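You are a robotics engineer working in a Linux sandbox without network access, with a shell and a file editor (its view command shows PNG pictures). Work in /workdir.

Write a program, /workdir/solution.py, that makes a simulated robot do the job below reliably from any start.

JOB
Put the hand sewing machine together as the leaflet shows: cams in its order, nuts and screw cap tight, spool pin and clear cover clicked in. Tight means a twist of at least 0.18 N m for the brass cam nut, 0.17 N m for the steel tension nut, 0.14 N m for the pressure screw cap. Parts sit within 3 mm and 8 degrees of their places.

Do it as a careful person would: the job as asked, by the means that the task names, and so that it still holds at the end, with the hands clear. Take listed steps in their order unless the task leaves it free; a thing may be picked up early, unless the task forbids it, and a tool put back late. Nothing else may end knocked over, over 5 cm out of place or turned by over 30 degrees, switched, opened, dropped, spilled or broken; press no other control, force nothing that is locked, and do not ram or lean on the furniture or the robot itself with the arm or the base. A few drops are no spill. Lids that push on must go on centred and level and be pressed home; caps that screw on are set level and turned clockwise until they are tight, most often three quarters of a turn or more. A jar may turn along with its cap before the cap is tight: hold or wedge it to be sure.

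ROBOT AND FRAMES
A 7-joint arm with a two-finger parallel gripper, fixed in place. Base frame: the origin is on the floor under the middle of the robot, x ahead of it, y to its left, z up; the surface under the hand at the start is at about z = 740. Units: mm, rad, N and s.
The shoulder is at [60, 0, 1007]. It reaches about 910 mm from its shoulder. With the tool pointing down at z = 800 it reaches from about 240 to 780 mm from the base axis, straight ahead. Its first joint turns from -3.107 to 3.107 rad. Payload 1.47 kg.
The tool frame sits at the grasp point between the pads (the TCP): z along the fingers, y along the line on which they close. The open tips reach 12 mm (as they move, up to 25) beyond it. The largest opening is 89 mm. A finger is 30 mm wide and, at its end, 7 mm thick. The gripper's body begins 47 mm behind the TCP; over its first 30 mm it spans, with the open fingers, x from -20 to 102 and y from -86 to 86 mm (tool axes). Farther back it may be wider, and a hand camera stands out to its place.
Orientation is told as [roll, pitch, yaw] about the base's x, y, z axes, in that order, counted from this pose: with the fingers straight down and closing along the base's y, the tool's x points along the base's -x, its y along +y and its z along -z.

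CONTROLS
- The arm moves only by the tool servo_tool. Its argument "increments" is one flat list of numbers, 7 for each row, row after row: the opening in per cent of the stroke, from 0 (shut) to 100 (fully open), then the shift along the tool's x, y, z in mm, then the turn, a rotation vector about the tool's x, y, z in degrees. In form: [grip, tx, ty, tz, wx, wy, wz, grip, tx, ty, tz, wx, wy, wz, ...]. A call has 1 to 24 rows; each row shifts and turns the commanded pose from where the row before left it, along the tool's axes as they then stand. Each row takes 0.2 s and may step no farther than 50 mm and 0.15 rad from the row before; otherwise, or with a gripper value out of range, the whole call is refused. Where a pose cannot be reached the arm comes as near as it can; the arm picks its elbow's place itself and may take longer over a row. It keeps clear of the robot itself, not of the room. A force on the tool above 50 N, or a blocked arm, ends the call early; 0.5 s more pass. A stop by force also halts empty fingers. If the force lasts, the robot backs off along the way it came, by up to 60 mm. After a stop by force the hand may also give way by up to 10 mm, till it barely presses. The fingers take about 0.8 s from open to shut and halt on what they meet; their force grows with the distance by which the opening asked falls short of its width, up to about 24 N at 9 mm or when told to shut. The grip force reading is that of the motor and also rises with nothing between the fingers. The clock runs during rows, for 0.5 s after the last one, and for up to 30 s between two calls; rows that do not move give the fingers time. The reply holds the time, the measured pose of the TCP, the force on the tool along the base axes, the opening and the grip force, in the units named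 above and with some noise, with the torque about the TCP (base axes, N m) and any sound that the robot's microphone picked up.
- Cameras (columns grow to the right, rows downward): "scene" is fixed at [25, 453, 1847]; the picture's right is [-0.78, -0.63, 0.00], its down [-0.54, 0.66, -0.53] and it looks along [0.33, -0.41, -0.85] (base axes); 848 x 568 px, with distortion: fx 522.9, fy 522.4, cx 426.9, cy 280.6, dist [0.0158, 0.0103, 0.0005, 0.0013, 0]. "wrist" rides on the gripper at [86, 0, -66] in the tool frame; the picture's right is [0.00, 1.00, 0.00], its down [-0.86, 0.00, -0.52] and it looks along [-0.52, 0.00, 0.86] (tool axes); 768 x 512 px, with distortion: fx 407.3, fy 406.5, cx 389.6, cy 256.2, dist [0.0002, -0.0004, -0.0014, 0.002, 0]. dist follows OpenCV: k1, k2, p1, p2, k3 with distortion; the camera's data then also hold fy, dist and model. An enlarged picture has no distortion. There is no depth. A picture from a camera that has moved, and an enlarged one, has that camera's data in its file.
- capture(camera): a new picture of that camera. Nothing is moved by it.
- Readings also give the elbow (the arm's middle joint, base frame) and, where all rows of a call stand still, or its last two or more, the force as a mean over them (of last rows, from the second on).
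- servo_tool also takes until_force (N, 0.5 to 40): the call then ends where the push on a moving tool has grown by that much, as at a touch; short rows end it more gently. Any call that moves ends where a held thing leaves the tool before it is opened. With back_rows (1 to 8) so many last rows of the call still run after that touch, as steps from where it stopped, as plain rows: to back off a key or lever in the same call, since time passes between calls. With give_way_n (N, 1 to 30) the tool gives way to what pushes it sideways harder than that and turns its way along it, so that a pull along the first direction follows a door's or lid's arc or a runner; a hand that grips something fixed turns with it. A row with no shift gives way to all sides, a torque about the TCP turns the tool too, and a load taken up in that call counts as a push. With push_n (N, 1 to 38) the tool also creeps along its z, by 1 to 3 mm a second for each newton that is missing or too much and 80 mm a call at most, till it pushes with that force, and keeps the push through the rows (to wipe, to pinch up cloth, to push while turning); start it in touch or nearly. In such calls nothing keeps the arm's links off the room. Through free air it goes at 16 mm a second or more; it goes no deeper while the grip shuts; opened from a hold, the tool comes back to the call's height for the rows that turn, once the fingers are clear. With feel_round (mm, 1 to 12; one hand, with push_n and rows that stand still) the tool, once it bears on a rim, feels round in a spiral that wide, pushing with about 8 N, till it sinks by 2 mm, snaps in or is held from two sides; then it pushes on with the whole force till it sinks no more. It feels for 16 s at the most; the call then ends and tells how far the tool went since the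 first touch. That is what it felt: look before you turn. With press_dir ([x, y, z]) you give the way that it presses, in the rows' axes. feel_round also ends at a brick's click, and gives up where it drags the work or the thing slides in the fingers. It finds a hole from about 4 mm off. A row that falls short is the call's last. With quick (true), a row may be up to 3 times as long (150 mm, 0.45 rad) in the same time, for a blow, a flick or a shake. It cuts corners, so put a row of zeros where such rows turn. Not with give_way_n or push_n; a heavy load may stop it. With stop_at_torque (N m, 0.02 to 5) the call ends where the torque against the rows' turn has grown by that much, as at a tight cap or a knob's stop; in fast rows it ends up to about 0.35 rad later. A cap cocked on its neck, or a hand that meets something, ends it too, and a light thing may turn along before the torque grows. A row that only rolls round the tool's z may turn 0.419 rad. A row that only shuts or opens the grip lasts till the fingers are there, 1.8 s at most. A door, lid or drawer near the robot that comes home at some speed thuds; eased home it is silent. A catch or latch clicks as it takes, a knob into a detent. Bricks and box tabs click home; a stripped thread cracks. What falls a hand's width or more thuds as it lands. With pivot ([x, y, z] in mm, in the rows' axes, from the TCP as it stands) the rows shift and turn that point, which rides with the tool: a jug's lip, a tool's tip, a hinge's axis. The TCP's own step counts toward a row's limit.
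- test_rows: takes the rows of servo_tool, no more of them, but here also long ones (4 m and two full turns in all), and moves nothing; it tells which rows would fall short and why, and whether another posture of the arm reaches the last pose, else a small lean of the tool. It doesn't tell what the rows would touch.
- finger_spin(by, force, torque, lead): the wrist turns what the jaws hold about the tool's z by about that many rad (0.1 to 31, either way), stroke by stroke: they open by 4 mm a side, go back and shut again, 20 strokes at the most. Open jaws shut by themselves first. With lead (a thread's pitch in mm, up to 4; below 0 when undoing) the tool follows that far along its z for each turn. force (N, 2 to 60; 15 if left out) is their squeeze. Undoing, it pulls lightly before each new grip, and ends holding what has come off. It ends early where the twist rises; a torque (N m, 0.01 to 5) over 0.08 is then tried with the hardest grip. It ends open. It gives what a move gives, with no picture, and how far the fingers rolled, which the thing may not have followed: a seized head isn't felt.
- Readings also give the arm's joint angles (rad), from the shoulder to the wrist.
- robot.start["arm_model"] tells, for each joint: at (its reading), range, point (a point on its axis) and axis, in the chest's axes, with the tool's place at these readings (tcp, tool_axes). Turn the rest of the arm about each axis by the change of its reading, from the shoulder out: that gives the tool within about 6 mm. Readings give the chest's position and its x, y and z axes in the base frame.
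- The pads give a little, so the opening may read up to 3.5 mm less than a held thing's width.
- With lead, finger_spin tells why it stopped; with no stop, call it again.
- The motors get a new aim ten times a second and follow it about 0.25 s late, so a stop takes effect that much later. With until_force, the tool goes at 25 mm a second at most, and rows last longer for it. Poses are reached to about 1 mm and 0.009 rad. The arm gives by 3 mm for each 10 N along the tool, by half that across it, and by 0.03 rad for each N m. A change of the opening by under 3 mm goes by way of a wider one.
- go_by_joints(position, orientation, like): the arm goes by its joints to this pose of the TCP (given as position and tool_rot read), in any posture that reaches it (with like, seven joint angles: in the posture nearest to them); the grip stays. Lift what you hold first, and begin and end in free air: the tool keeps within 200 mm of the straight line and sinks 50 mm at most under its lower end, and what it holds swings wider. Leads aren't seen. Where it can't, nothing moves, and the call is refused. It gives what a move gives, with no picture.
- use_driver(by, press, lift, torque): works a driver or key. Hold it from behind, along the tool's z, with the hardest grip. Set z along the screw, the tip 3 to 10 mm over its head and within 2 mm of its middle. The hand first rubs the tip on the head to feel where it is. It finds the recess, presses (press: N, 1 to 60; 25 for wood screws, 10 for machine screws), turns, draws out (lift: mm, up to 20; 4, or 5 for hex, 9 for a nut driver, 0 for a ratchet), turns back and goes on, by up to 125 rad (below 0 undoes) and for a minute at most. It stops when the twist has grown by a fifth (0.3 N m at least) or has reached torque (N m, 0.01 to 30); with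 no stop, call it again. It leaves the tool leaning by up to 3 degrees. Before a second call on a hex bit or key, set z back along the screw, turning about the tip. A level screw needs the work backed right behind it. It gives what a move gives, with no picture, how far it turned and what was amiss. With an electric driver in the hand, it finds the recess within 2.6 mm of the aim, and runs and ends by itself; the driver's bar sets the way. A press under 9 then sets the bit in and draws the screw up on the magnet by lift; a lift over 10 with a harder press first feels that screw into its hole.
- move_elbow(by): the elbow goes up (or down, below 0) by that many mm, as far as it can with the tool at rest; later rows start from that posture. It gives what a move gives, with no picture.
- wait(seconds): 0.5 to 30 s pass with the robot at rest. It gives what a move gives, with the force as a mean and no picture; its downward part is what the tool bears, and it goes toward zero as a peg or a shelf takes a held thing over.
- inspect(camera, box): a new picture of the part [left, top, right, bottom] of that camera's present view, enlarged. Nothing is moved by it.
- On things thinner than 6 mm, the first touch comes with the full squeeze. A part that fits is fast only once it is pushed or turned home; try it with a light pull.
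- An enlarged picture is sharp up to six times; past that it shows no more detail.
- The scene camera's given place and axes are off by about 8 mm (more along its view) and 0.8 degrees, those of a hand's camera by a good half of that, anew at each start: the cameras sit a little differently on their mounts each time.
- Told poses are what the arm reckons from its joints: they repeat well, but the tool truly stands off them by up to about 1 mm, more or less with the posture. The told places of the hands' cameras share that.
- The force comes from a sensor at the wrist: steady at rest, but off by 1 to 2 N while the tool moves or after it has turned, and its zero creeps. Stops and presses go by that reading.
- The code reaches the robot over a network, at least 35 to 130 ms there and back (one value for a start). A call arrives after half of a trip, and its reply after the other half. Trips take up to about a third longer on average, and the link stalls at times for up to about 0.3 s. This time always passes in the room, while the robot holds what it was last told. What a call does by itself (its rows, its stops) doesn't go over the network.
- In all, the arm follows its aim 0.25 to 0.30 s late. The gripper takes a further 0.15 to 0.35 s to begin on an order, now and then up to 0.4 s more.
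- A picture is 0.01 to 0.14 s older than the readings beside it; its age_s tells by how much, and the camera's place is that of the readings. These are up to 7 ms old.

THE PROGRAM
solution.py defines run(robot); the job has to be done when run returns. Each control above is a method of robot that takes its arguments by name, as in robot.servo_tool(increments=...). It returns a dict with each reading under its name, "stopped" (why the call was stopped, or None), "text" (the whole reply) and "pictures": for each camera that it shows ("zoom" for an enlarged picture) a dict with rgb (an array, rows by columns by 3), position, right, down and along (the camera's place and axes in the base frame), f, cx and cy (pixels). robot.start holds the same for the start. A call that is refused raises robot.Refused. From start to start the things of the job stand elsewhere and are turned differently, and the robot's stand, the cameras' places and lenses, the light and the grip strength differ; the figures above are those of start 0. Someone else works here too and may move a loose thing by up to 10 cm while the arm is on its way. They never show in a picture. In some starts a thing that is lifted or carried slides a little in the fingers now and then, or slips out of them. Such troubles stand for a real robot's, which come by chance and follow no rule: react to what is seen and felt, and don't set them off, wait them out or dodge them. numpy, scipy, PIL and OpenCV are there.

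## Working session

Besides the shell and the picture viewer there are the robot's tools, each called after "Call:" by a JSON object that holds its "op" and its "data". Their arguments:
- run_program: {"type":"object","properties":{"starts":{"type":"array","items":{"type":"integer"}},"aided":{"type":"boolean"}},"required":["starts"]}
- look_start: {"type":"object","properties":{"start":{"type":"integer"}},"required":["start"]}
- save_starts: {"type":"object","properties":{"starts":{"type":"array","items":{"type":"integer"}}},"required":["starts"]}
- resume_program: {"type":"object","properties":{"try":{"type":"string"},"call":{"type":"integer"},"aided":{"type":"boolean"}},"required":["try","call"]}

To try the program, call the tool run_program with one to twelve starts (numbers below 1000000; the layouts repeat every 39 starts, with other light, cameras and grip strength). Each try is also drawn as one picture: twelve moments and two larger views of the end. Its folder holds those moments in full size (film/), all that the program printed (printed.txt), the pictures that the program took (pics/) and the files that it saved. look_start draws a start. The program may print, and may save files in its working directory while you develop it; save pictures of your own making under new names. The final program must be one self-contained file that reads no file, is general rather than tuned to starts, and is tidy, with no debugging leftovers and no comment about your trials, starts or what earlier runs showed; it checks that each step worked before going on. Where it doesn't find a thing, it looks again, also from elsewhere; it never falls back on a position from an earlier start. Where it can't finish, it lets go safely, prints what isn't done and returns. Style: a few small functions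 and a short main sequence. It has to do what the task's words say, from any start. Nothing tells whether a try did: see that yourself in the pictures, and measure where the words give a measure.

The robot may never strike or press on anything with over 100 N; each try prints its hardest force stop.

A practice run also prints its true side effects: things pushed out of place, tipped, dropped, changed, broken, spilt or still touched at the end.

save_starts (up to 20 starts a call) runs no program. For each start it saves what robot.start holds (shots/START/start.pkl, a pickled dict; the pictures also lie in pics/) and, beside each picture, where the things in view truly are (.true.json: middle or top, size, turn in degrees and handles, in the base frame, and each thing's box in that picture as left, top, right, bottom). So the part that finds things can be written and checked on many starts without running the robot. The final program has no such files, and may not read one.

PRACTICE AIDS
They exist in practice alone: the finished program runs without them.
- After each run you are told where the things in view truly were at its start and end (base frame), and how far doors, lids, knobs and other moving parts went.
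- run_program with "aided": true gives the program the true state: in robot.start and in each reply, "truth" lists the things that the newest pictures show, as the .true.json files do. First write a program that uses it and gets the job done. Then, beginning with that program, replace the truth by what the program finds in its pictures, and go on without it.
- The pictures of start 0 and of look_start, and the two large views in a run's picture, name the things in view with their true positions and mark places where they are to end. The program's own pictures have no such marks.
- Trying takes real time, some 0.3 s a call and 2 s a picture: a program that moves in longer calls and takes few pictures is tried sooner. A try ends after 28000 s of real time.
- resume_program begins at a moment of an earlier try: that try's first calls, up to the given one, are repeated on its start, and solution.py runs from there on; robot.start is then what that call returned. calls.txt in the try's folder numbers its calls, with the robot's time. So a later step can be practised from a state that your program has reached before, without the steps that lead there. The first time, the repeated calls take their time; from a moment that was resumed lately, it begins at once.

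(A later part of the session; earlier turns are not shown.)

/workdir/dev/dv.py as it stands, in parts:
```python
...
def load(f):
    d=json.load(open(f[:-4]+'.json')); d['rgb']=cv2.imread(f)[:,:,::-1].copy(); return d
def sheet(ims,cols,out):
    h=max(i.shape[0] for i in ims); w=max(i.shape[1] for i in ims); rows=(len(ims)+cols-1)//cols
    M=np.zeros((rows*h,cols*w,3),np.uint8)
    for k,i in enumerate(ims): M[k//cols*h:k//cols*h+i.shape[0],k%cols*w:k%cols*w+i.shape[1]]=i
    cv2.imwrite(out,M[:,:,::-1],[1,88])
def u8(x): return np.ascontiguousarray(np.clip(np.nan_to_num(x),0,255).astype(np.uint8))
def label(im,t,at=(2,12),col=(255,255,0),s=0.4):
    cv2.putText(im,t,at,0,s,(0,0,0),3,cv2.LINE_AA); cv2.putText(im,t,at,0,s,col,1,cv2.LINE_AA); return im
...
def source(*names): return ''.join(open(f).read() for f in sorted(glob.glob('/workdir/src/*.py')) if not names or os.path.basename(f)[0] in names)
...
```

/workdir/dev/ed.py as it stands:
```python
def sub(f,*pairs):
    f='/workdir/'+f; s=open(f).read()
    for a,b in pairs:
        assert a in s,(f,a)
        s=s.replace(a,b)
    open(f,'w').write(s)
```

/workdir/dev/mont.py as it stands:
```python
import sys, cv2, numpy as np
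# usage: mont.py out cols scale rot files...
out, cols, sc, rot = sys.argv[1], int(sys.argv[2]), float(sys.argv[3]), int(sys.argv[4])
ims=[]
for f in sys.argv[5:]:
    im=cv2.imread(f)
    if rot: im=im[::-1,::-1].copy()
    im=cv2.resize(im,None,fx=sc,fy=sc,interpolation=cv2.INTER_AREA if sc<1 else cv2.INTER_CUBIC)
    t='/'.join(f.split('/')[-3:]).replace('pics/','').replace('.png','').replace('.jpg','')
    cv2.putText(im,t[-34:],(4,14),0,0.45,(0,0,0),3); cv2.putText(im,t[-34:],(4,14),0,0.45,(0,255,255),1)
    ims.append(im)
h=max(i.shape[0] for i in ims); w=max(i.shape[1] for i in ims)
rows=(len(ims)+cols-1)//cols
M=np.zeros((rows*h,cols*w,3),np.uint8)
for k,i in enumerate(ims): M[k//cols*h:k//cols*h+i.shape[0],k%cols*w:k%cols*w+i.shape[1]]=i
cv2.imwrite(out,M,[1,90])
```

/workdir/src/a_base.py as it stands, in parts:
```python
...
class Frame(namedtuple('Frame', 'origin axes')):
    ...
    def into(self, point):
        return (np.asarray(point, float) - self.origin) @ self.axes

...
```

View /tmp/m.png

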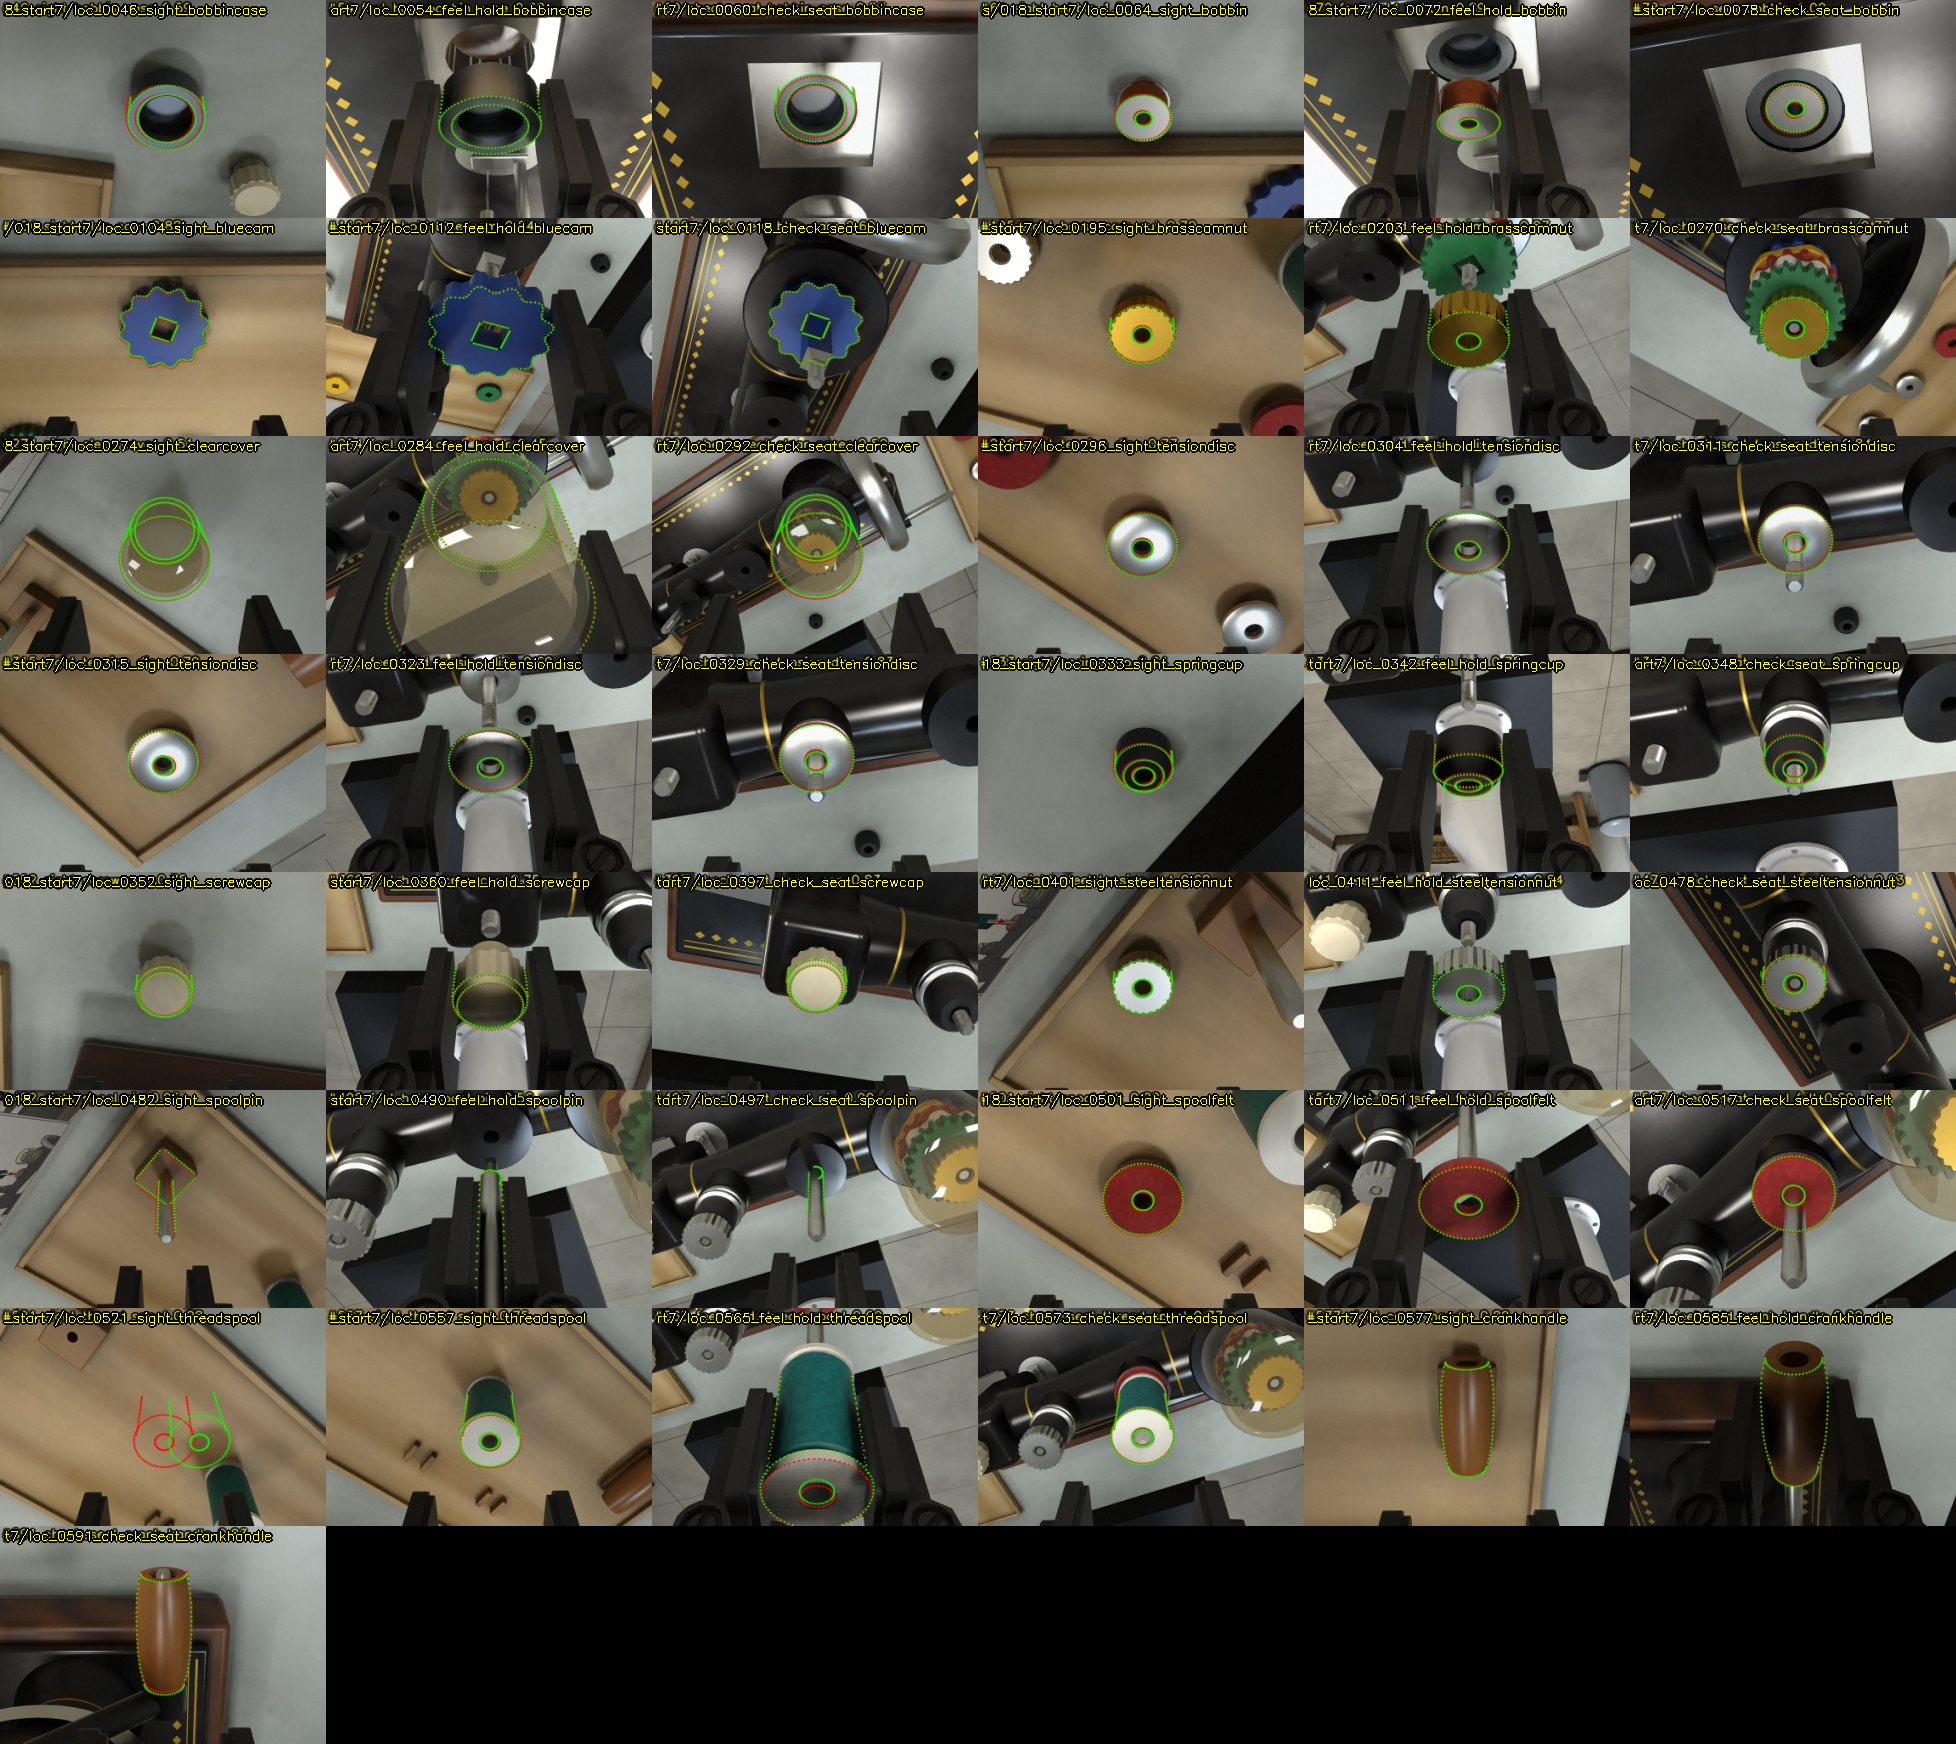

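View /tmp/m2.png

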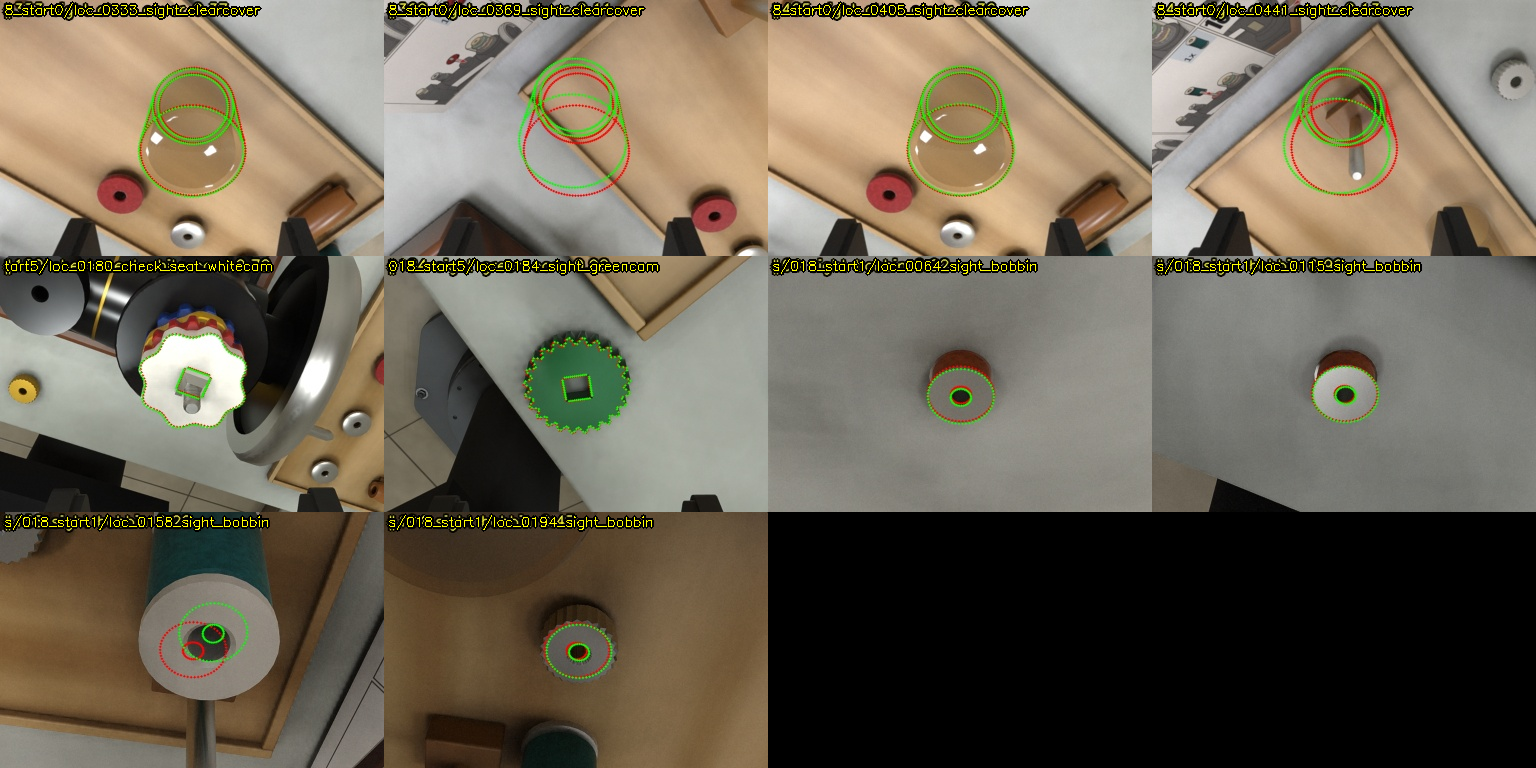

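```bash
cd /workdir && ls runs/018_start1/ | head -40 | tr '\n' ' '; ls runs/018_start1/film | tr '\n' ' '; cat runs/018_start1/printed.txt | head; python3 dev/mont.py /tmp/m.png 2 1 0 $(ls runs/018_start1/film/* | tail -2); cat dev/dv.py
```

```text
calls.txt film film.png loc_0046.pkl loc_0046_sight_bobbincase.jpg loc_0054.pkl loc_0054_feel_hold_bobbincase.jpg loc_0060.pkl loc_0060_check_seat_bobbincase.jpg loc_0064.pkl loc_0064_sight_bobbin.jpg loc_0115.pkl loc_0115_sight_bobbin.jpg loc_0158.pkl loc_0158_sight_bobbin.jpg loc_0194.pkl loc_0194_sight_bobbin.jpg log.txt pics printed.txt solution.py study_0042.jpg study_0042.pkl study_0111.jpg study_0111.pkl study_0154.jpg study_0154.pkl study_0190.jpg study_0190.pkl study_0236.jpg study_0236.pkl 00_0s.png 01_20s.png 02_47s.png 03_76s.png 04_94s.png 05_113s.png 06_140s.png 07_179s.png 08_212s.png 09_266s.png 10_341s.png 11_388s.png the arm did not get there
the bobbin is not in the fingers
the bobbin is not where it was seen
the bobbin is not in the fingers
import sys,pickle,time,glob,json,os
sys.path.insert(0,'/workdir/dev')
import numpy as np, cv2
np.set_printoptions(suppress=True,precision=2,linewidth=170)
def load(f):
    d=json.load(open(f[:-4]+'.json')); d['rgb']=cv2.imread(f)[:,:,::-1].copy(); return d
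def sheet(ims,cols,out):
    h=max(i.shape[0] for i in ims); w=max(i.shape[1] for i in ims); rows=(len(ims)+cols-1)//cols
    M=np.zeros((rows*h,cols*w,3),np.uint8)
    for k,i in enumerate(ims): M[k//cols*h:k//cols*h+i.shape[0],k%cols*w:k%cols*w+i.shape[1]]=i
    cv2.imwrite(out,M[:,:,::-1],[1,88])
def u8(x): return np.ascontiguousarray(np.clip(np.nan_to_num(x),0,255).astype(np.uint8))
def label(im,t,at=(2,12),col=(255,255,0),s=0.4):
    cv2.putText(im,t,at,0,s,(0,0,0),3,cv2.LINE_AA); cv2.putText(im,t,at,0,s,col,1,cv2.LINE_AA); return im
def dots(im,q,col=(0,255,0),r=10):
    for p in np.reshape(q,(-1,2)): cv2.circle(im,(int(p[0]*16),int(p[1]*16)),r,col,-1,cv2.LINE_AA,4)
    return im
def source(*names): return ''.join(open(f).read() for f in sorted(glob.glob('/workdir/src/*.py')) if not names or os.path.basename(f)[0] in names)
def mount0(G): return G['Frame'](np.array([86,0,-66.4]),G['Rotation'].from_matrix(np.array([[0,1,0],[-.856,0,-.517],[-.517,0,.856]]).T).as_matrix())
def views(d,mount=None,G=None):
    m=json.load(open(d+'/truth.json'))['meta']; fs=sorted(glob.glob(d+'/pics/*_wrist.png'))[1:]
    return [G['View'](load(f),G['Frame'](np.array(k[0]),np.array(k[1])),mount or mount0(G)) for f,k in zip(fs,m)]
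def surveys(G):
    for d,(m,M) in pickle.load(open('/workdir/dev/cal1.pkl','rb')).items():
        yield d,views('/workdir/'+d,G['Frame'](*m),G),G['Frame'](*M),json.load(open('/workdir/'+d+'/truth.json'))['truth']
```

View /tmp/m.png

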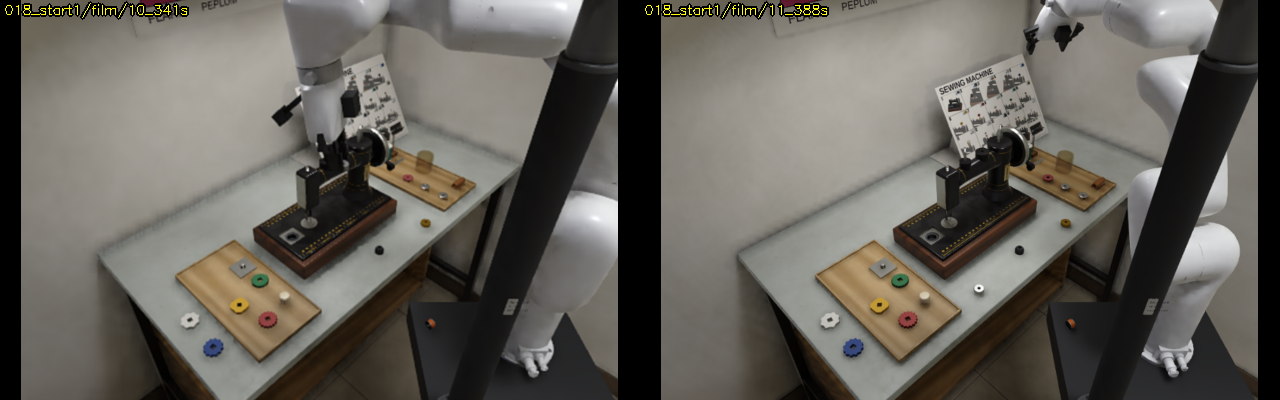

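```bash
cd /workdir && ls runs/018_start7/pics | sed -n '20,40p' | tr '\n' ' '; cat > dev/locs.py <<'E'
from dv import *
def records(G,pat='/workdir/runs/018_start*',kind=None,who=None):
    F=G['Frame']
    for d in sorted(glob.glob(pat)):
        zs=sorted(glob.glob(d+'/pics/*zoom*.png'),key=lambda f:int(os.path.basename(f).split('_')[0]))
        pos=[np.array(json.load(open(z[:-4]+'.json'))['position']) for z in zs]
        byc={int(os.path.basename(z).split('_')[0]):z for z in zs}
        for f in sorted(glob.glob(d+'/loc_*.pkl')):
            r=pickle.load(open(f,'rb'))
            if (kind and r['kind'] not in kind) or (who and r['who'] not in who): continue
            r['file']=byc.get(r['call']); r['dir']=d
            if not r['file']: continue
            for k in('tool','eye','expected','pivot','found'): r[k]=F(*r[k])
            T=r['tool']; r['view']=G['View'](load(r['file']),T,F(T.into(r['eye'].origin),T.axes.T@r['eye'].axes))
            yield r
E
cat > dev/t27.py <<'E'
from locs import *
G={}; exec(source(),G)
ims=[]
for r in records(G,'/workdir/runs/018_start7',kind=['bobbin case','cover plate','clear cover','spring cup','screw cap','tension disc','spool pin','thread spool','bobbin','crank handle','spool felt','steel tension nut'],who=['feel_hold']):
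    if r['call']==323: continue
    im=r['view'].rgb[:,160:608]; ims.append(label(u8((im/255)**0.65*255),r['kind']))
sheet(ims,4,'/tmp/m.jpg')
E
cd dev && python3 t27.py
```

```text
031_wrist.png 035_wrist.json 035_wrist.png 038_wrist.json 038_wrist.png 042_wrist.json 042_wrist.png 045_wrist.json 045_wrist.png 049_wrist.json 049_wrist.png 050_zoom.json 050_zoom.png 056_zoom.json 056_zoom.png 066_zoom.json 066_zoom.png 073_zoom.json 073_zoom.png 078_zoom.json 078_zoom.png Traceback (most recent call last):
  File "/workdir/dev/t27.py", line 7, in <module>
    sheet(ims,4,'/tmp/m.jpg')
    ~~~~~^^^^^^^^^^^^^^^^^^^^
  File "/workdir/dev/dv.py", line 8, in sheet
    h=max(i.shape[0] for i in ims); w=max(i.shape[1] for i in ims); rows=(len(ims)+cols-1)//cols
ValueError: max() iterable argument is empty
```

```bash
cd /workdir/dev && python3 - <<'E'
from ed import sub
sub('locs.py',("r['file']=byc.get(r['call']); r['dir']=d","""e=np.array([np.linalg.norm(p-r['eye'][0]) for p in pos]); r['dir']=d
            near=[k for k in range(len(zs)) if e[k]<9]; near=[k for k in near if np.linalg.norm(pos[k]-r['tool'][0]-r['tool'][1]@off)<0.4]
            r['file']=zs[min(near,key=lambda k:abs(k-last))] if near else None
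            if near: last=zs.index(r['file'])+1"""),
("        for f in sorted(glob.glob(d+'/loc_*.pkl')):\n            r=pickle.load(open(f,'rb'))\n            if (kind and r['kind'] not in kind) or (who and r['who'] not in who): continue\n",
 "        s=json.load(open(sorted(glob.glob(d+'/pics/*_wrist.json'))[0])); last=1; off=None\n        for f in sorted(glob.glob(d+'/loc_*.pkl')):\n            r=pickle.load(open(f,'rb'))\n            if off is None: off=(pos[1]-r['tool'][0])@r['tool'][1]\n"),
("            if not r['file']: continue\n","            if not r['file'] or (kind and r['kind'] not in kind) or (who and r['who'] not in who): continue\n"))
E
python3 t27.py
```

```text
Traceback (most recent call last):
  File "<stdin>", line 2, in <module>
  File "/workdir/dev/ed.py", line 2, in sub
    f='/workdir/'+f; s=open(f).read()
                       ~~~~^^^
FileNotFoundError: [Errno 2] No such file or directory: '/workdir/locs.py'
Traceback (most recent call last):
  File "/workdir/dev/t27.py", line 7, in <module>
    sheet(ims,4,'/tmp/m.jpg')
    ~~~~~^^^^^^^^^^^^^^^^^^^^
  File "/workdir/dev/dv.py", line 8, in sheet
    h=max(i.shape[0] for i in ims); w=max(i.shape[1] for i in ims); rows=(len(ims)+cols-1)//cols
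ValueError: max() iterable argument is empty
```

View /tmp/m.jpg

```text
The path /tmp/m.jpg does not exist. Please provide a valid path.
```

```bash
cd /workdir/dev && cat > locs.py <<'E'
from dv import *
def records(G,pat='/workdir/runs/018_start*',kind=None,who=None):
    F=G['Frame']
    for d in sorted(glob.glob(pat)):
        zs=sorted(glob.glob(d+'/pics/*zoom*.png'),key=lambda f:int(os.path.basename(f).split('_')[0]))
        pos=[np.array(json.load(open(z[:-4]+'.json'))['position']) for z in zs]
        last=1; off=None
        for f in sorted(glob.glob(d+'/loc_*.pkl')):
            r=pickle.load(open(f,'rb'))
            if off is None:
                k=min(range(len(zs)),key=lambda k:np.linalg.norm(pos[k]-r['eye'][0])); off=(pos[k]-r['tool'][0])@r['tool'][1]
            near=[k for k in range(len(zs)) if np.linalg.norm(pos[k]-r['tool'][0]-r['tool'][1]@off)<0.5]
            if not near: continue
            k=min(near,key=lambda k:abs(k-last+0.4)); last=k+1; r['file']=zs[k]; r['dir']=d
            if (kind and r['kind'] not in kind) or (who and r['who'] not in who): continue
            for k in('tool','eye','expected','pivot','found'): r[k]=F(*r[k])
            T=r['tool']; r['view']=G['View'](load(r['file']),T,F(T.into(r['eye'].origin),T.axes.T@r['eye'].axes))
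            yield r
E
python3 t27.py
```

```text
Traceback (most recent call last):
  File "/workdir/dev/t27.py", line 7, in <module>
    sheet(ims,4,'/tmp/m.jpg')
    ~~~~~^^^^^^^^^^^^^^^^^^^^
  File "/workdir/dev/dv.py", line 8, in sheet
    h=max(i.shape[0] for i in ims); w=max(i.shape[1] for i in ims); rows=(len(ims)+cols-1)//cols
ValueError: max() iterable argument is empty
```

View /tmp/m.jpg

```text
The path /tmp/m.jpg does not exist. Please provide a valid path.
```

```bash
cd /workdir/dev && python3 - <<'E'
from dv import *
d='/workdir/runs/018_start7'
zs=sorted(glob.glob(d+'/pics/*zoom*.png'))
print(len(zs),len(glob.glob(d+'/loc_*.pkl')))
for z in zs[:5]: print(z,json.load(open(z[:-4]+'.json')))
for f in sorted(glob.glob(d+'/loc_*.pkl'))[:4]:
    r=pickle.load(open(f,'rb')); print(f,r['eye'][0],r['tool'][0])
E
sed -n 40,62p ../runs/018_start7/calls.txt | cut -c1-120
```

```text
59 58
/workdir/runs/018_start7/pics/050_zoom.png {'position': [453.7, -496.0, 1260.8], 'right': [-0.0019, -1.0, -0.0009], 'down': [-0.9375, 0.002, -0.3481], 'along': [0.3481, 0.0001, -0.9375], 'f': 575.7, 'cx': 377.1, 'cy': 362.5, 'age_s': 0.08}
/workdir/runs/018_start7/pics/056_zoom.png {'position': [711.9, 149.4, 905.2], 'right': [0.1746, -0.9846, -0.0018], 'down': [-0.7248, -0.1297, 0.6767], 'along': [-0.6664, -0.1168, -0.7363], 'f': 968.2, 'cx': 388.6, 'cy': 426.3, 'age_s': 0.08}
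/workdir/runs/018_start7/pics/066_zoom.png {'position': [430.0, 169.9, 891.6], 'right': [1.0, -0.0015, 0.0011], 'down': [-0.0019, -0.7365, 0.6764], 'along': [-0.0001, -0.6764, -0.7365], 'f': 849.9, 'cx': 386.6, 'cy': 79.7, 'age_s': 0.083}
/workdir/runs/018_start7/pics/073_zoom.png {'position': [430.0, 170.2, 954.2], 'right': [1.0, -0.0009, 0.0003], 'down': [-0.0009, -0.7428, 0.6694], 'along': [-0.0004, -0.6694, -0.7428], 'f': 1051.2, 'cx': 384.9, 'cy': 437.1, 'age_s': 0.098}
/workdir/runs/018_start7/pics/078_zoom.png {'position': [302.7, 453.9, 902.0], 'right': [1.0, 0.0011, 0.002], 'down': [-0.0006, -0.7368, 0.6762], 'along': [0.0023, -0.6762, -0.7368], 'f': 1158.4, 'cx': 389.2, 'cy': 431.4, 'age_s': 0.1}
/workdir/runs/018_start7/loc_0046.pkl [712.35 147.87 905.87] [615.5 131.2 857.1]
/workdir/runs/018_start7/loc_0054.pkl [431.35 169.47 892.77] [430.9  71.2 844. ]
/workdir/runs/018_start7/loc_0060.pkl [430.19 169.33 955.25] [429.7  71.6 905.4]
/workdir/runs/018_start7/loc_0064.pkl [303.42 453.67 902.87] [303.1 355.4 854.1]
40 49.1 s wait
41 49.2 s capture
42 49.4 s inspect
43 65.2 s servo_tool
44 68.0 s go_by_joints
45 70.4 s servo_tool
46 70.5 s inspect
47 72.0 s servo_tool
48 73.9 s servo_tool
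49 75.3 s servo_tool
50 76.6 s servo_tool
51 79.5 s servo_tool
52 81.9 s go_by_joints
53 84.0 s servo_tool
54 84.1 s inspect
55 85.0 s servo_tool
56 86.6 s servo_tool
57 88.4 s servo_tool
58 89.4 s servo_tool
59 90.5 s servo_tool
60 90.7 s inspect
61 93.2 s servo_tool
62 95.1 s go_by_joints
```

```bash
cd /workdir/dev && cat > locs.py <<'E'
from dv import *
def records(G,pat='/workdir/runs/018_start*',kind=None,who=None):
    F=G['Frame']
    for d in sorted(glob.glob(pat)):
        zs=sorted(glob.glob(d+'/pics/*zoom*.png'),key=lambda f:int(os.path.basename(f).split('_')[0]))
        fs=sorted(glob.glob(d+'/loc_*.pkl'))
        for k,f in enumerate(fs):
            r=pickle.load(open(f,'rb')); r['dir']=d
            if (kind and r['kind'] not in kind) or (who and r['who'] not in who): continue
            pic=dict(r['pic'],rgb=cv2.imdecode(r['pic']['png'],1)) if 'pic' in r else load(zs[k-len(fs)])
            for k in('tool','eye','expected','pivot','found'): r[k]=F(*r[k])
            T=r['tool']; r['view']=G['View'](pic,T,F(T.into(r['eye'].origin),T.axes.T@r['eye'].axes))
            yield r
E
python3 t27.py
```

```text
(no output)
```

View /tmp/m.jpg

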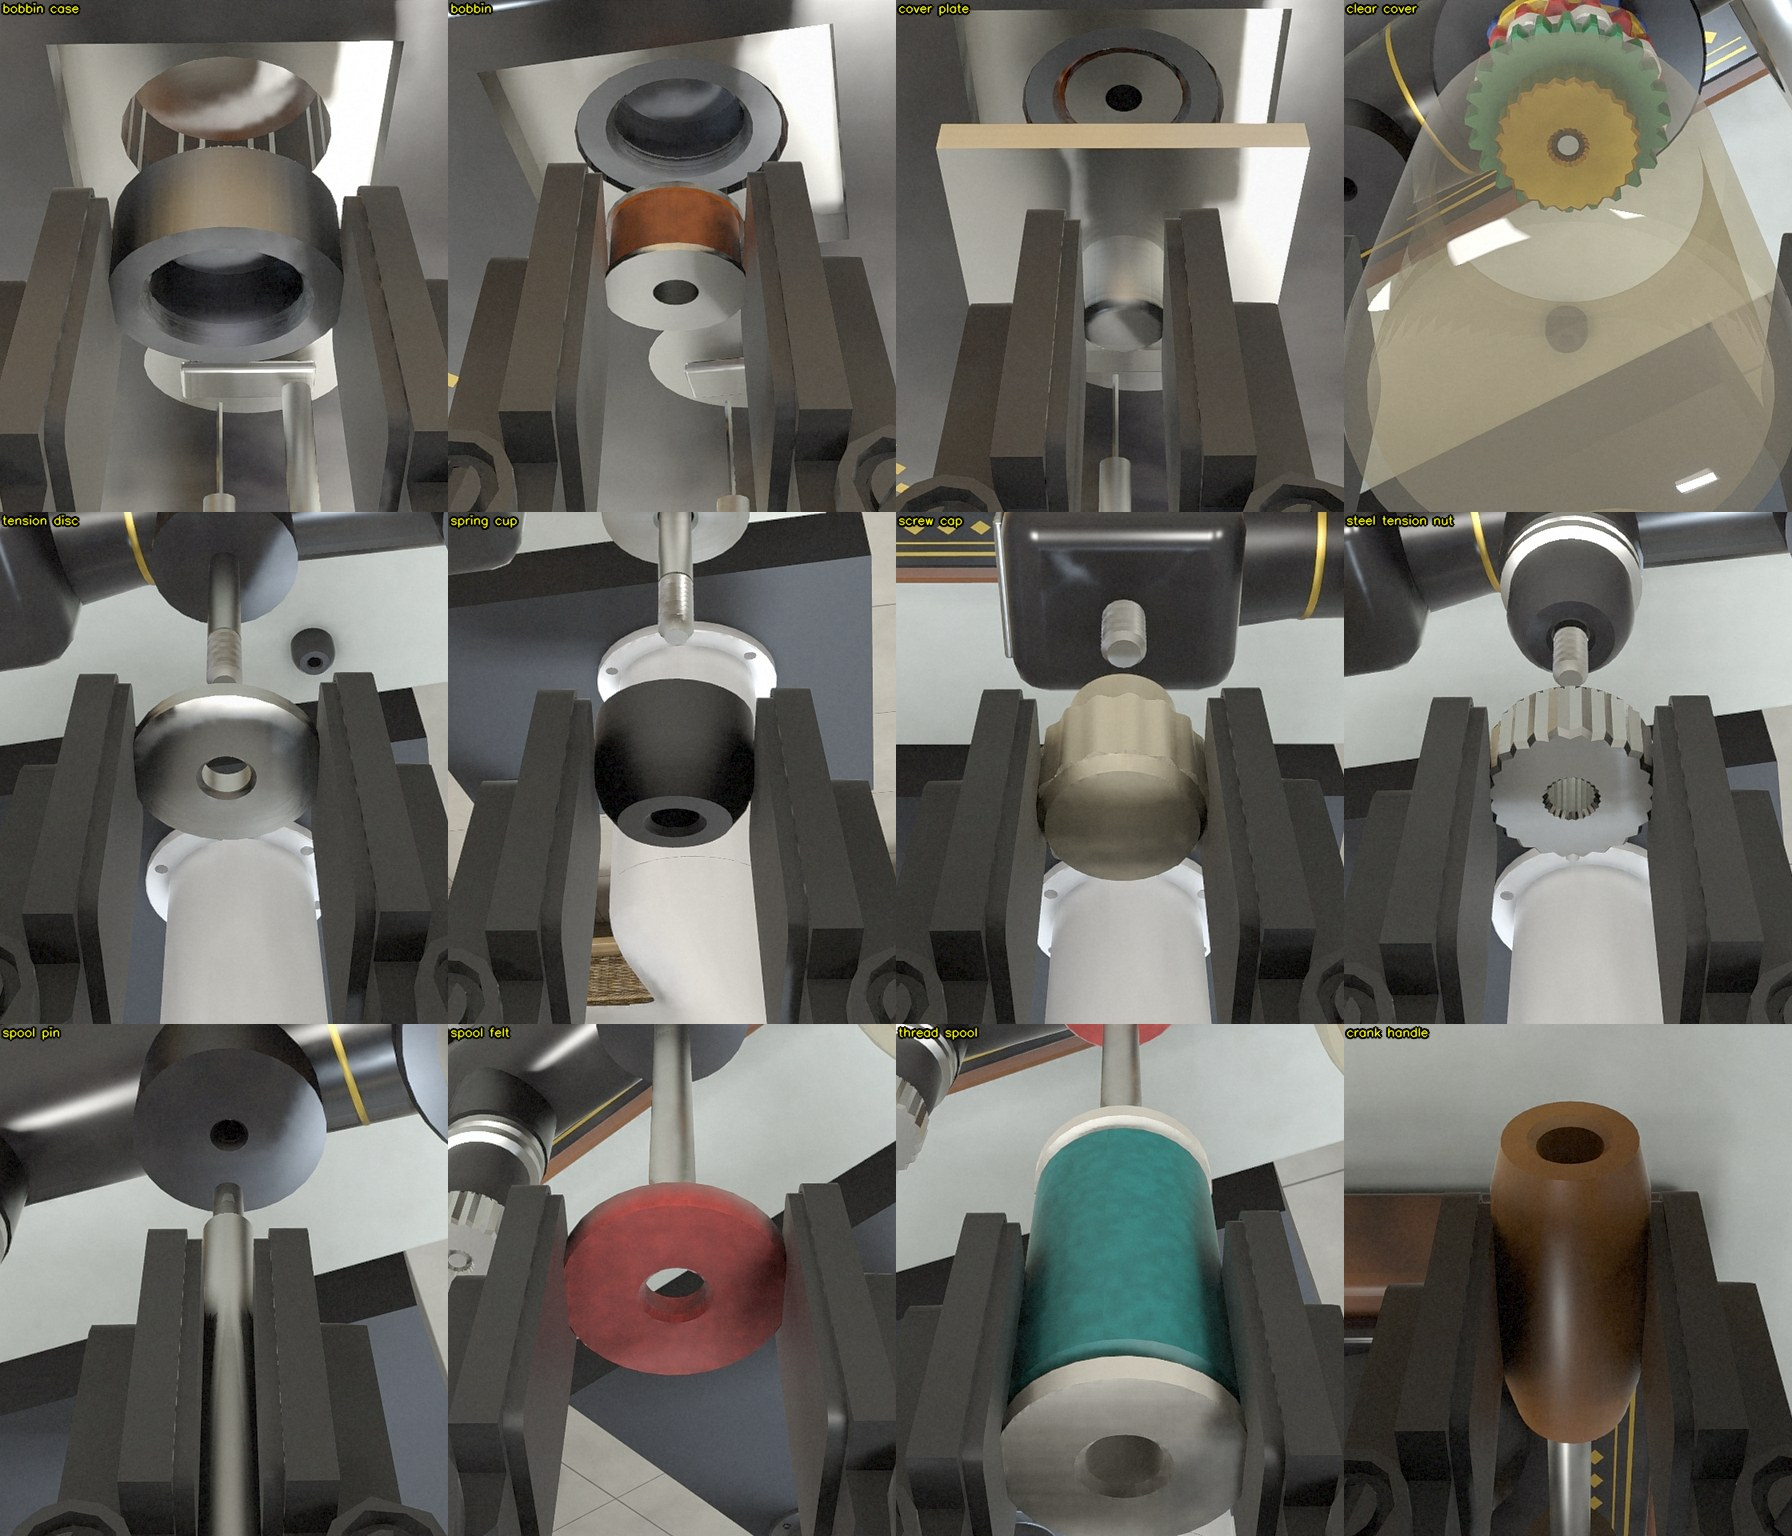

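```bash
cd /workdir && f=runs/018_start7/log.txt; show(){ awk -v a=$1 -v b=$2 '{n=substr($2,2)+0; if(n>=a&&n<=b) print}' $3 | grep '   \. ' | sed -e "s/the commanded pose[^/]*//; s/ j \[[^]]*\]//; s/   \. servo//" | cut -c1-220; }; show 205 212 $f; echo ...; show 258 269 $f; echo COVER; show 287 291 $f; echo CAP; show 388 395 $f; echo STEEL; show 470 476 $f; echo PIN; show 491 495 $f; echo HANDLE; show 586 590 $f; echo BLUE5; show 117 123 runs/018_start5/log.txt; echo DISC; show 305 308 $f
```

```text
 318.9 #205  5 {'until_force': 6} [ 434.9 -187.4 1038.7] F [ 0.1 -0.1  0.6] Tz 0.04 w 27.0 27.5 | stopped in row 5: touch
 320.1 #206  1  [ 434.9 -187.4 1038.6] F [ 0.1 -0.1  0.2] Tz 0.0 w 32.7 0.1 | 
 321.8 #207  5  [ 434.6 -187.1 1038.9] F [-0.6 -0.4  0.6] Tz 0.01 w 32.7 0.1 | 
 323.0 #208  1  [ 435.1 -187.  1038.8] F [ 0.4 -0.8  0.5] Tz 0.0 w 26.2 19.4 | 
 325.4 #209  9 {'stop_at_torque': 0.11} [ 434.8 -187.8 1038.7] F [-0.6 -0.6  0.1] Tz -0.01 w 26.2 16.3 | 
 326.3 #210  1  [ 434.2 -187.8 1038.9] F [-1.8 -0.3  2.6] Tz 0.03 w 26.2 16.4 | 
 327.9 #211  1  [ 435.1 -187.4 1038. ] F [-0.2 -0.6  0.3] Tz 0.01 w 32.7 0.1 | 
 330.3 #212  9  [ 435.  -187.2 1038.2] F [ 0.5 -0.2 -0.2] Tz -0.01 w 32.7 0.0 | 
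...
 412.6 #258  1  [ 434.4 -187.1 1034.4] F [ 0.   0.1 -0.1] Tz 0.0 w 27.0 21.9 | 
 415.0 #259  9 {'stop_at_torque': 0.11} [ 434.2 -187.8 1034.7] F [-0.2 -0.8  1.2] Tz 0.06 w 25.8 16.0 | 
 415.9 #260  1  [ 434.2 -187.8 1034.7] F [-0.7  0.   3.1] Tz 0.0 w 25.8 15.8 | 
 417.6 #261  1  [ 434.2 -187.9 1033.6] F [-0.5 -0.5  0.5] Tz 0.01 w 33.4 0.0 | 
 420.1 #262  9  [ 434.  -187.7 1033.7] F [0.3 0.3 0.4] Tz 0.0 w 33.4 0.1 | 
 421.8 #263  1  [ 434.3 -187.6 1033.4] F [0.  0.2 0.1] Tz -0.01 w 27.7 27.2 | 
 422.9 #264  9 {'stop_at_torque': 0.11} [ 434.5 -187.4 1033.8] F [0.3 0.1 0.7] Tz -0.01 w 27.4 26.3 | stopped in row 3: the torque grew by the amount asked
 423.7 #265  1  [ 434.4 -187.4 1033.8] F [1.  0.1 1.1] Tz 0.02 w 27.4 26.2 | 
 428.7 #266  16 {'stop_at_torque': 0.22} [ 434.3 -187.5 1034.4] F [0.3 0.4 0.7] Tz -0.15 w 25.8 24.5 | stopped in row 12: the torque grew by the amount asked
 430.0 #267  1  [ 434.3 -187.5 1034.3] F [ 0.2  0.4 -0.4] Tz -0.02 w 31.2 0.1 | 
 431.0 #268  2  [ 433.8 -187.4 1058.1] F [ 0.3  0.4 -0.3] Tz -0.03 w 31.2 0.1 | 
 432.1 #269  2  [ 434.8 -186.9 1118.4] F [ 0.4  0.5 -0.5] Tz -0.02 w 31.2 0.0 | 
COVER
 457.4 #287  1  [ 430.8 -184.5 1084.7] F [ 0.2  0.1 -0.5] Tz 0.0 w 54.0 28.3 | 
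 461.5 #288  16 {'until_force': 6} [ 430.8 -184.7 1024.9] F [ 0.8 -0.1 -1.7] Tz -0.02 w 54.0 28.0 | heard: snap / stopped in row 16: touch
 462.9 #289  1  [ 430.7 -184.  1025.2] F [ 0.1 -0.1  0.2] Tz 0.0 w 59.7 0.1 | 
 463.9 #290  2  [ 430.6 -184.1 1049.1] F [ 0.   0.1 -0.1] Tz -0.01 w 59.7 0.1 | 
 464.9 #291  2  [ 430.4 -184.7 1108.7] F [ 0.1  0.1 -0.3] Tz -0.02 w 59.7 0.0 | 
CAP
 612.0 #388  1  [ 435.1    1.7 1002.1] F [ 0.7  0.5 -0.2] Tz -0.02 w 30.0 0.1 | 
 614.5 #389  9  [ 435.6    2.  1001.9] F [0.4 0.2 0.2] Tz -0.01 w 30.0 0.0 | 
 615.9 #390  1  [ 434.9    1.6 1001.8] F [ 0.2 -0.2  0.2] Tz 0.0 w 23.9 20.2 | 
 617.8 #391  9 {'stop_at_torque': 0.11} [ 435.1    2.  1001.5] F [ 0.2  1.2 -0.4] Tz -0.08 w 23.9 21.0 | stopped in row 6: the torque grew by the amount asked
 618.6 #392  1  [ 435.1    2.  1001.5] F [ 1.   1.2 -0.8] Tz -0.2 w 23.9 25.8 | 
 619.7 #393  16 {'stop_at_torque': 0.22} [ 434.9    1.9 1001.5] F [0.7 0.7 0.1] Tz -0.24 w 23.6 25.3 | stopped in row 3: the torque grew by the amount asked
 621.1 #394  1  [ 434.9    1.9 1001.5] F [0.  0.1 0.1] Tz 0.01 w 29.3 0.1 | 
 622.2 #395  2  [ 434.2    1.6 1026.3] F [0.  0.1 0.3] Tz 0.01 w 29.3 0.0 | 
STEEL
 749.2 #470  9  [ 435.5  -57.9 1024.7] F [-0.2  0.1 -0.1] Tz 0.0 w 29.3 0.0 | 
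 750.6 #471  1  [ 434.5  -57.9 1024.7] F [-4.2  1.   1.3] Tz 0.0 w 23.2 18.3 | 
 751.8 #472  9 {'stop_at_torque': 0.11} [ 434.8  -57.5 1025.2] F [0.2 2.1 1.5] Tz -0.14 w 22.8 17.7 | stopped in row 3: the torque grew by the amount asked
 753.2 #473  1  [ 434.9  -57.5 1025.2] F [0.8 3.7 1.3] Tz -0.04 w 22.8 27.2 | 
 755.6 #474  16 {'stop_at_torque': 0.22} [ 434.9  -58.  1025.5] F [0.4 0.3 0.6] Tz -0.11 w 22.4 27.4 | stopped in row 5: the torque grew by the amount asked
 756.8 #475  1  [ 434.8  -58.  1025.4] F [ 0.1  0.1 -0.2] Tz 0.0 w 28.9 0.1 | 
 757.9 #476  2  [ 434.3  -57.7 1049.5] F [-0.2  0.1 -0.1] Tz 0.0 w 28.9 0.1 | 
PIN
 780.4 #491  1  [ 434.2 -119.9 1027.3] F [ 0.3  0.2 -0.4] Tz 0.0 w 8.0 27.8 | 
 782.5 #492  6 {'until_force': 6} [ 434.8 -120.3 1010.4] F [ 0.  -0.1 -0.5] Tz 0.0 w 8.0 27.7 | stopped in row 6: touch
 783.7 #493  3 {'push_n': 18} [ 434.8 -120.2 1006. ] F [-4.6  1.5 11.8] Tz -0.01 w 8.0 28.1 | heard: snap
 785.7 #494  1  [ 434.9 -120.2 1006. ] F [-0.1  0.1  0.1] Tz -0.01 w 13.7 0.1 | 
 786.7 #495  2  [ 433.7 -119.9 1022.4] F [-0.8 -0.2 -0.2] Tz -0.01 w 13.7 0.0 | 
HANDLE
 917.2 #586  1  [ 376.4 -347.6  902. ] F [0.1 0.2 0.1] Tz 0.0 w 22.0 27.4 | 
 920.9 #587  15 {'until_force': 8} [ 376.5 -287.1  901.5] F [ 0.1 -0.2  0.1] Tz -0.01 w 22.0 27.5 | 
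 922.1 #588  1  [ 376.4 -287.2  902.4] F [ 0.1 -0.1  0.1] Tz -0.01 w 27.7 0.0 | 
 923.1 #589  2  [ 376.5 -287.1  926. ] F [ 0.1  0.1 -0.3] Tz -0.01 w 27.7 0.0 | 
 924.2 #590  2  [ 376.  -287.7  986.3] F [0.1 0.1 0.4] Tz 0.0 w 27.7 0.0 | 
BLUE5
 190.1 #117  1  [ 483.8  -39.2 1051.8] F [0.  0.2 0. ] Tz -0.02 w 40.8 22.0 | 
 190.9 #118  1  [ 484.4  -40.1 1051.8] F [ 0.   0.3 -0.2] Tz 0.0 w 40.8 21.8 | 
 193.3 #119  16 {'until_force': 6} [ 484.7  -38.2 1024.6] F [-0.2  2.7 -0.8] Tz -0.01 w 40.8 21.7 | stopped in row 9: touch
 213.7 #120  3 {'push_n': 8, 'feel_round': 3} [484.8 -37.  989. ] F [ 1.1 -3.2  5.1] Tz -0.03 w 40.8 21.5 | the tool went since the first touch: [0.0, 1.0, -1.3]
 215.6 #121  1  [484.7 -37.3 989.1] F [ 0.2 -0.2  0.1] Tz -0.01 w 47.3 0.0 | 
 216.6 #122  2  [ 483.5  -34.5 1010.6] F [ 0.4 -0.1  0. ] Tz -0.01 w 47.3 0.1 | 
 217.6 #123  2  [ 483.8  -34.7 1069.8] F [ 0.2 -0.2 -0.1] Tz -0.01 w 47.3 0.0 | 
DISC
 484.5 #305  1  [ 435.   -58.3 1034.7] F [ 0.3  0.2 -0.3] Tz 0.01 w 27.0 28.0 | 
 486.1 #306  11 {'until_force': 6} [ 434.9  -58.3 1024.7] F [ 0.1  0.  -0.2] Tz -0.01 w 27.0 28.3 | stopped in row 5: touch
 491.4 #307  3 {'push_n': 8, 'feel_round': 3} [433.5 -58.1 989.6] F [-0.1 -0.2  0.5] Tz -0.01 w 27.0 28.0 | the tool went since the first touch: [-1.5, 0.1, -35.0] / stopped in row 3: it sank and bears again, or is held 
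 492.9 #308  1  [433.5 -58.  989.6] F [-0.1 -0.1  0. ] Tz -0.01 w 32.7 0.0 | 
```

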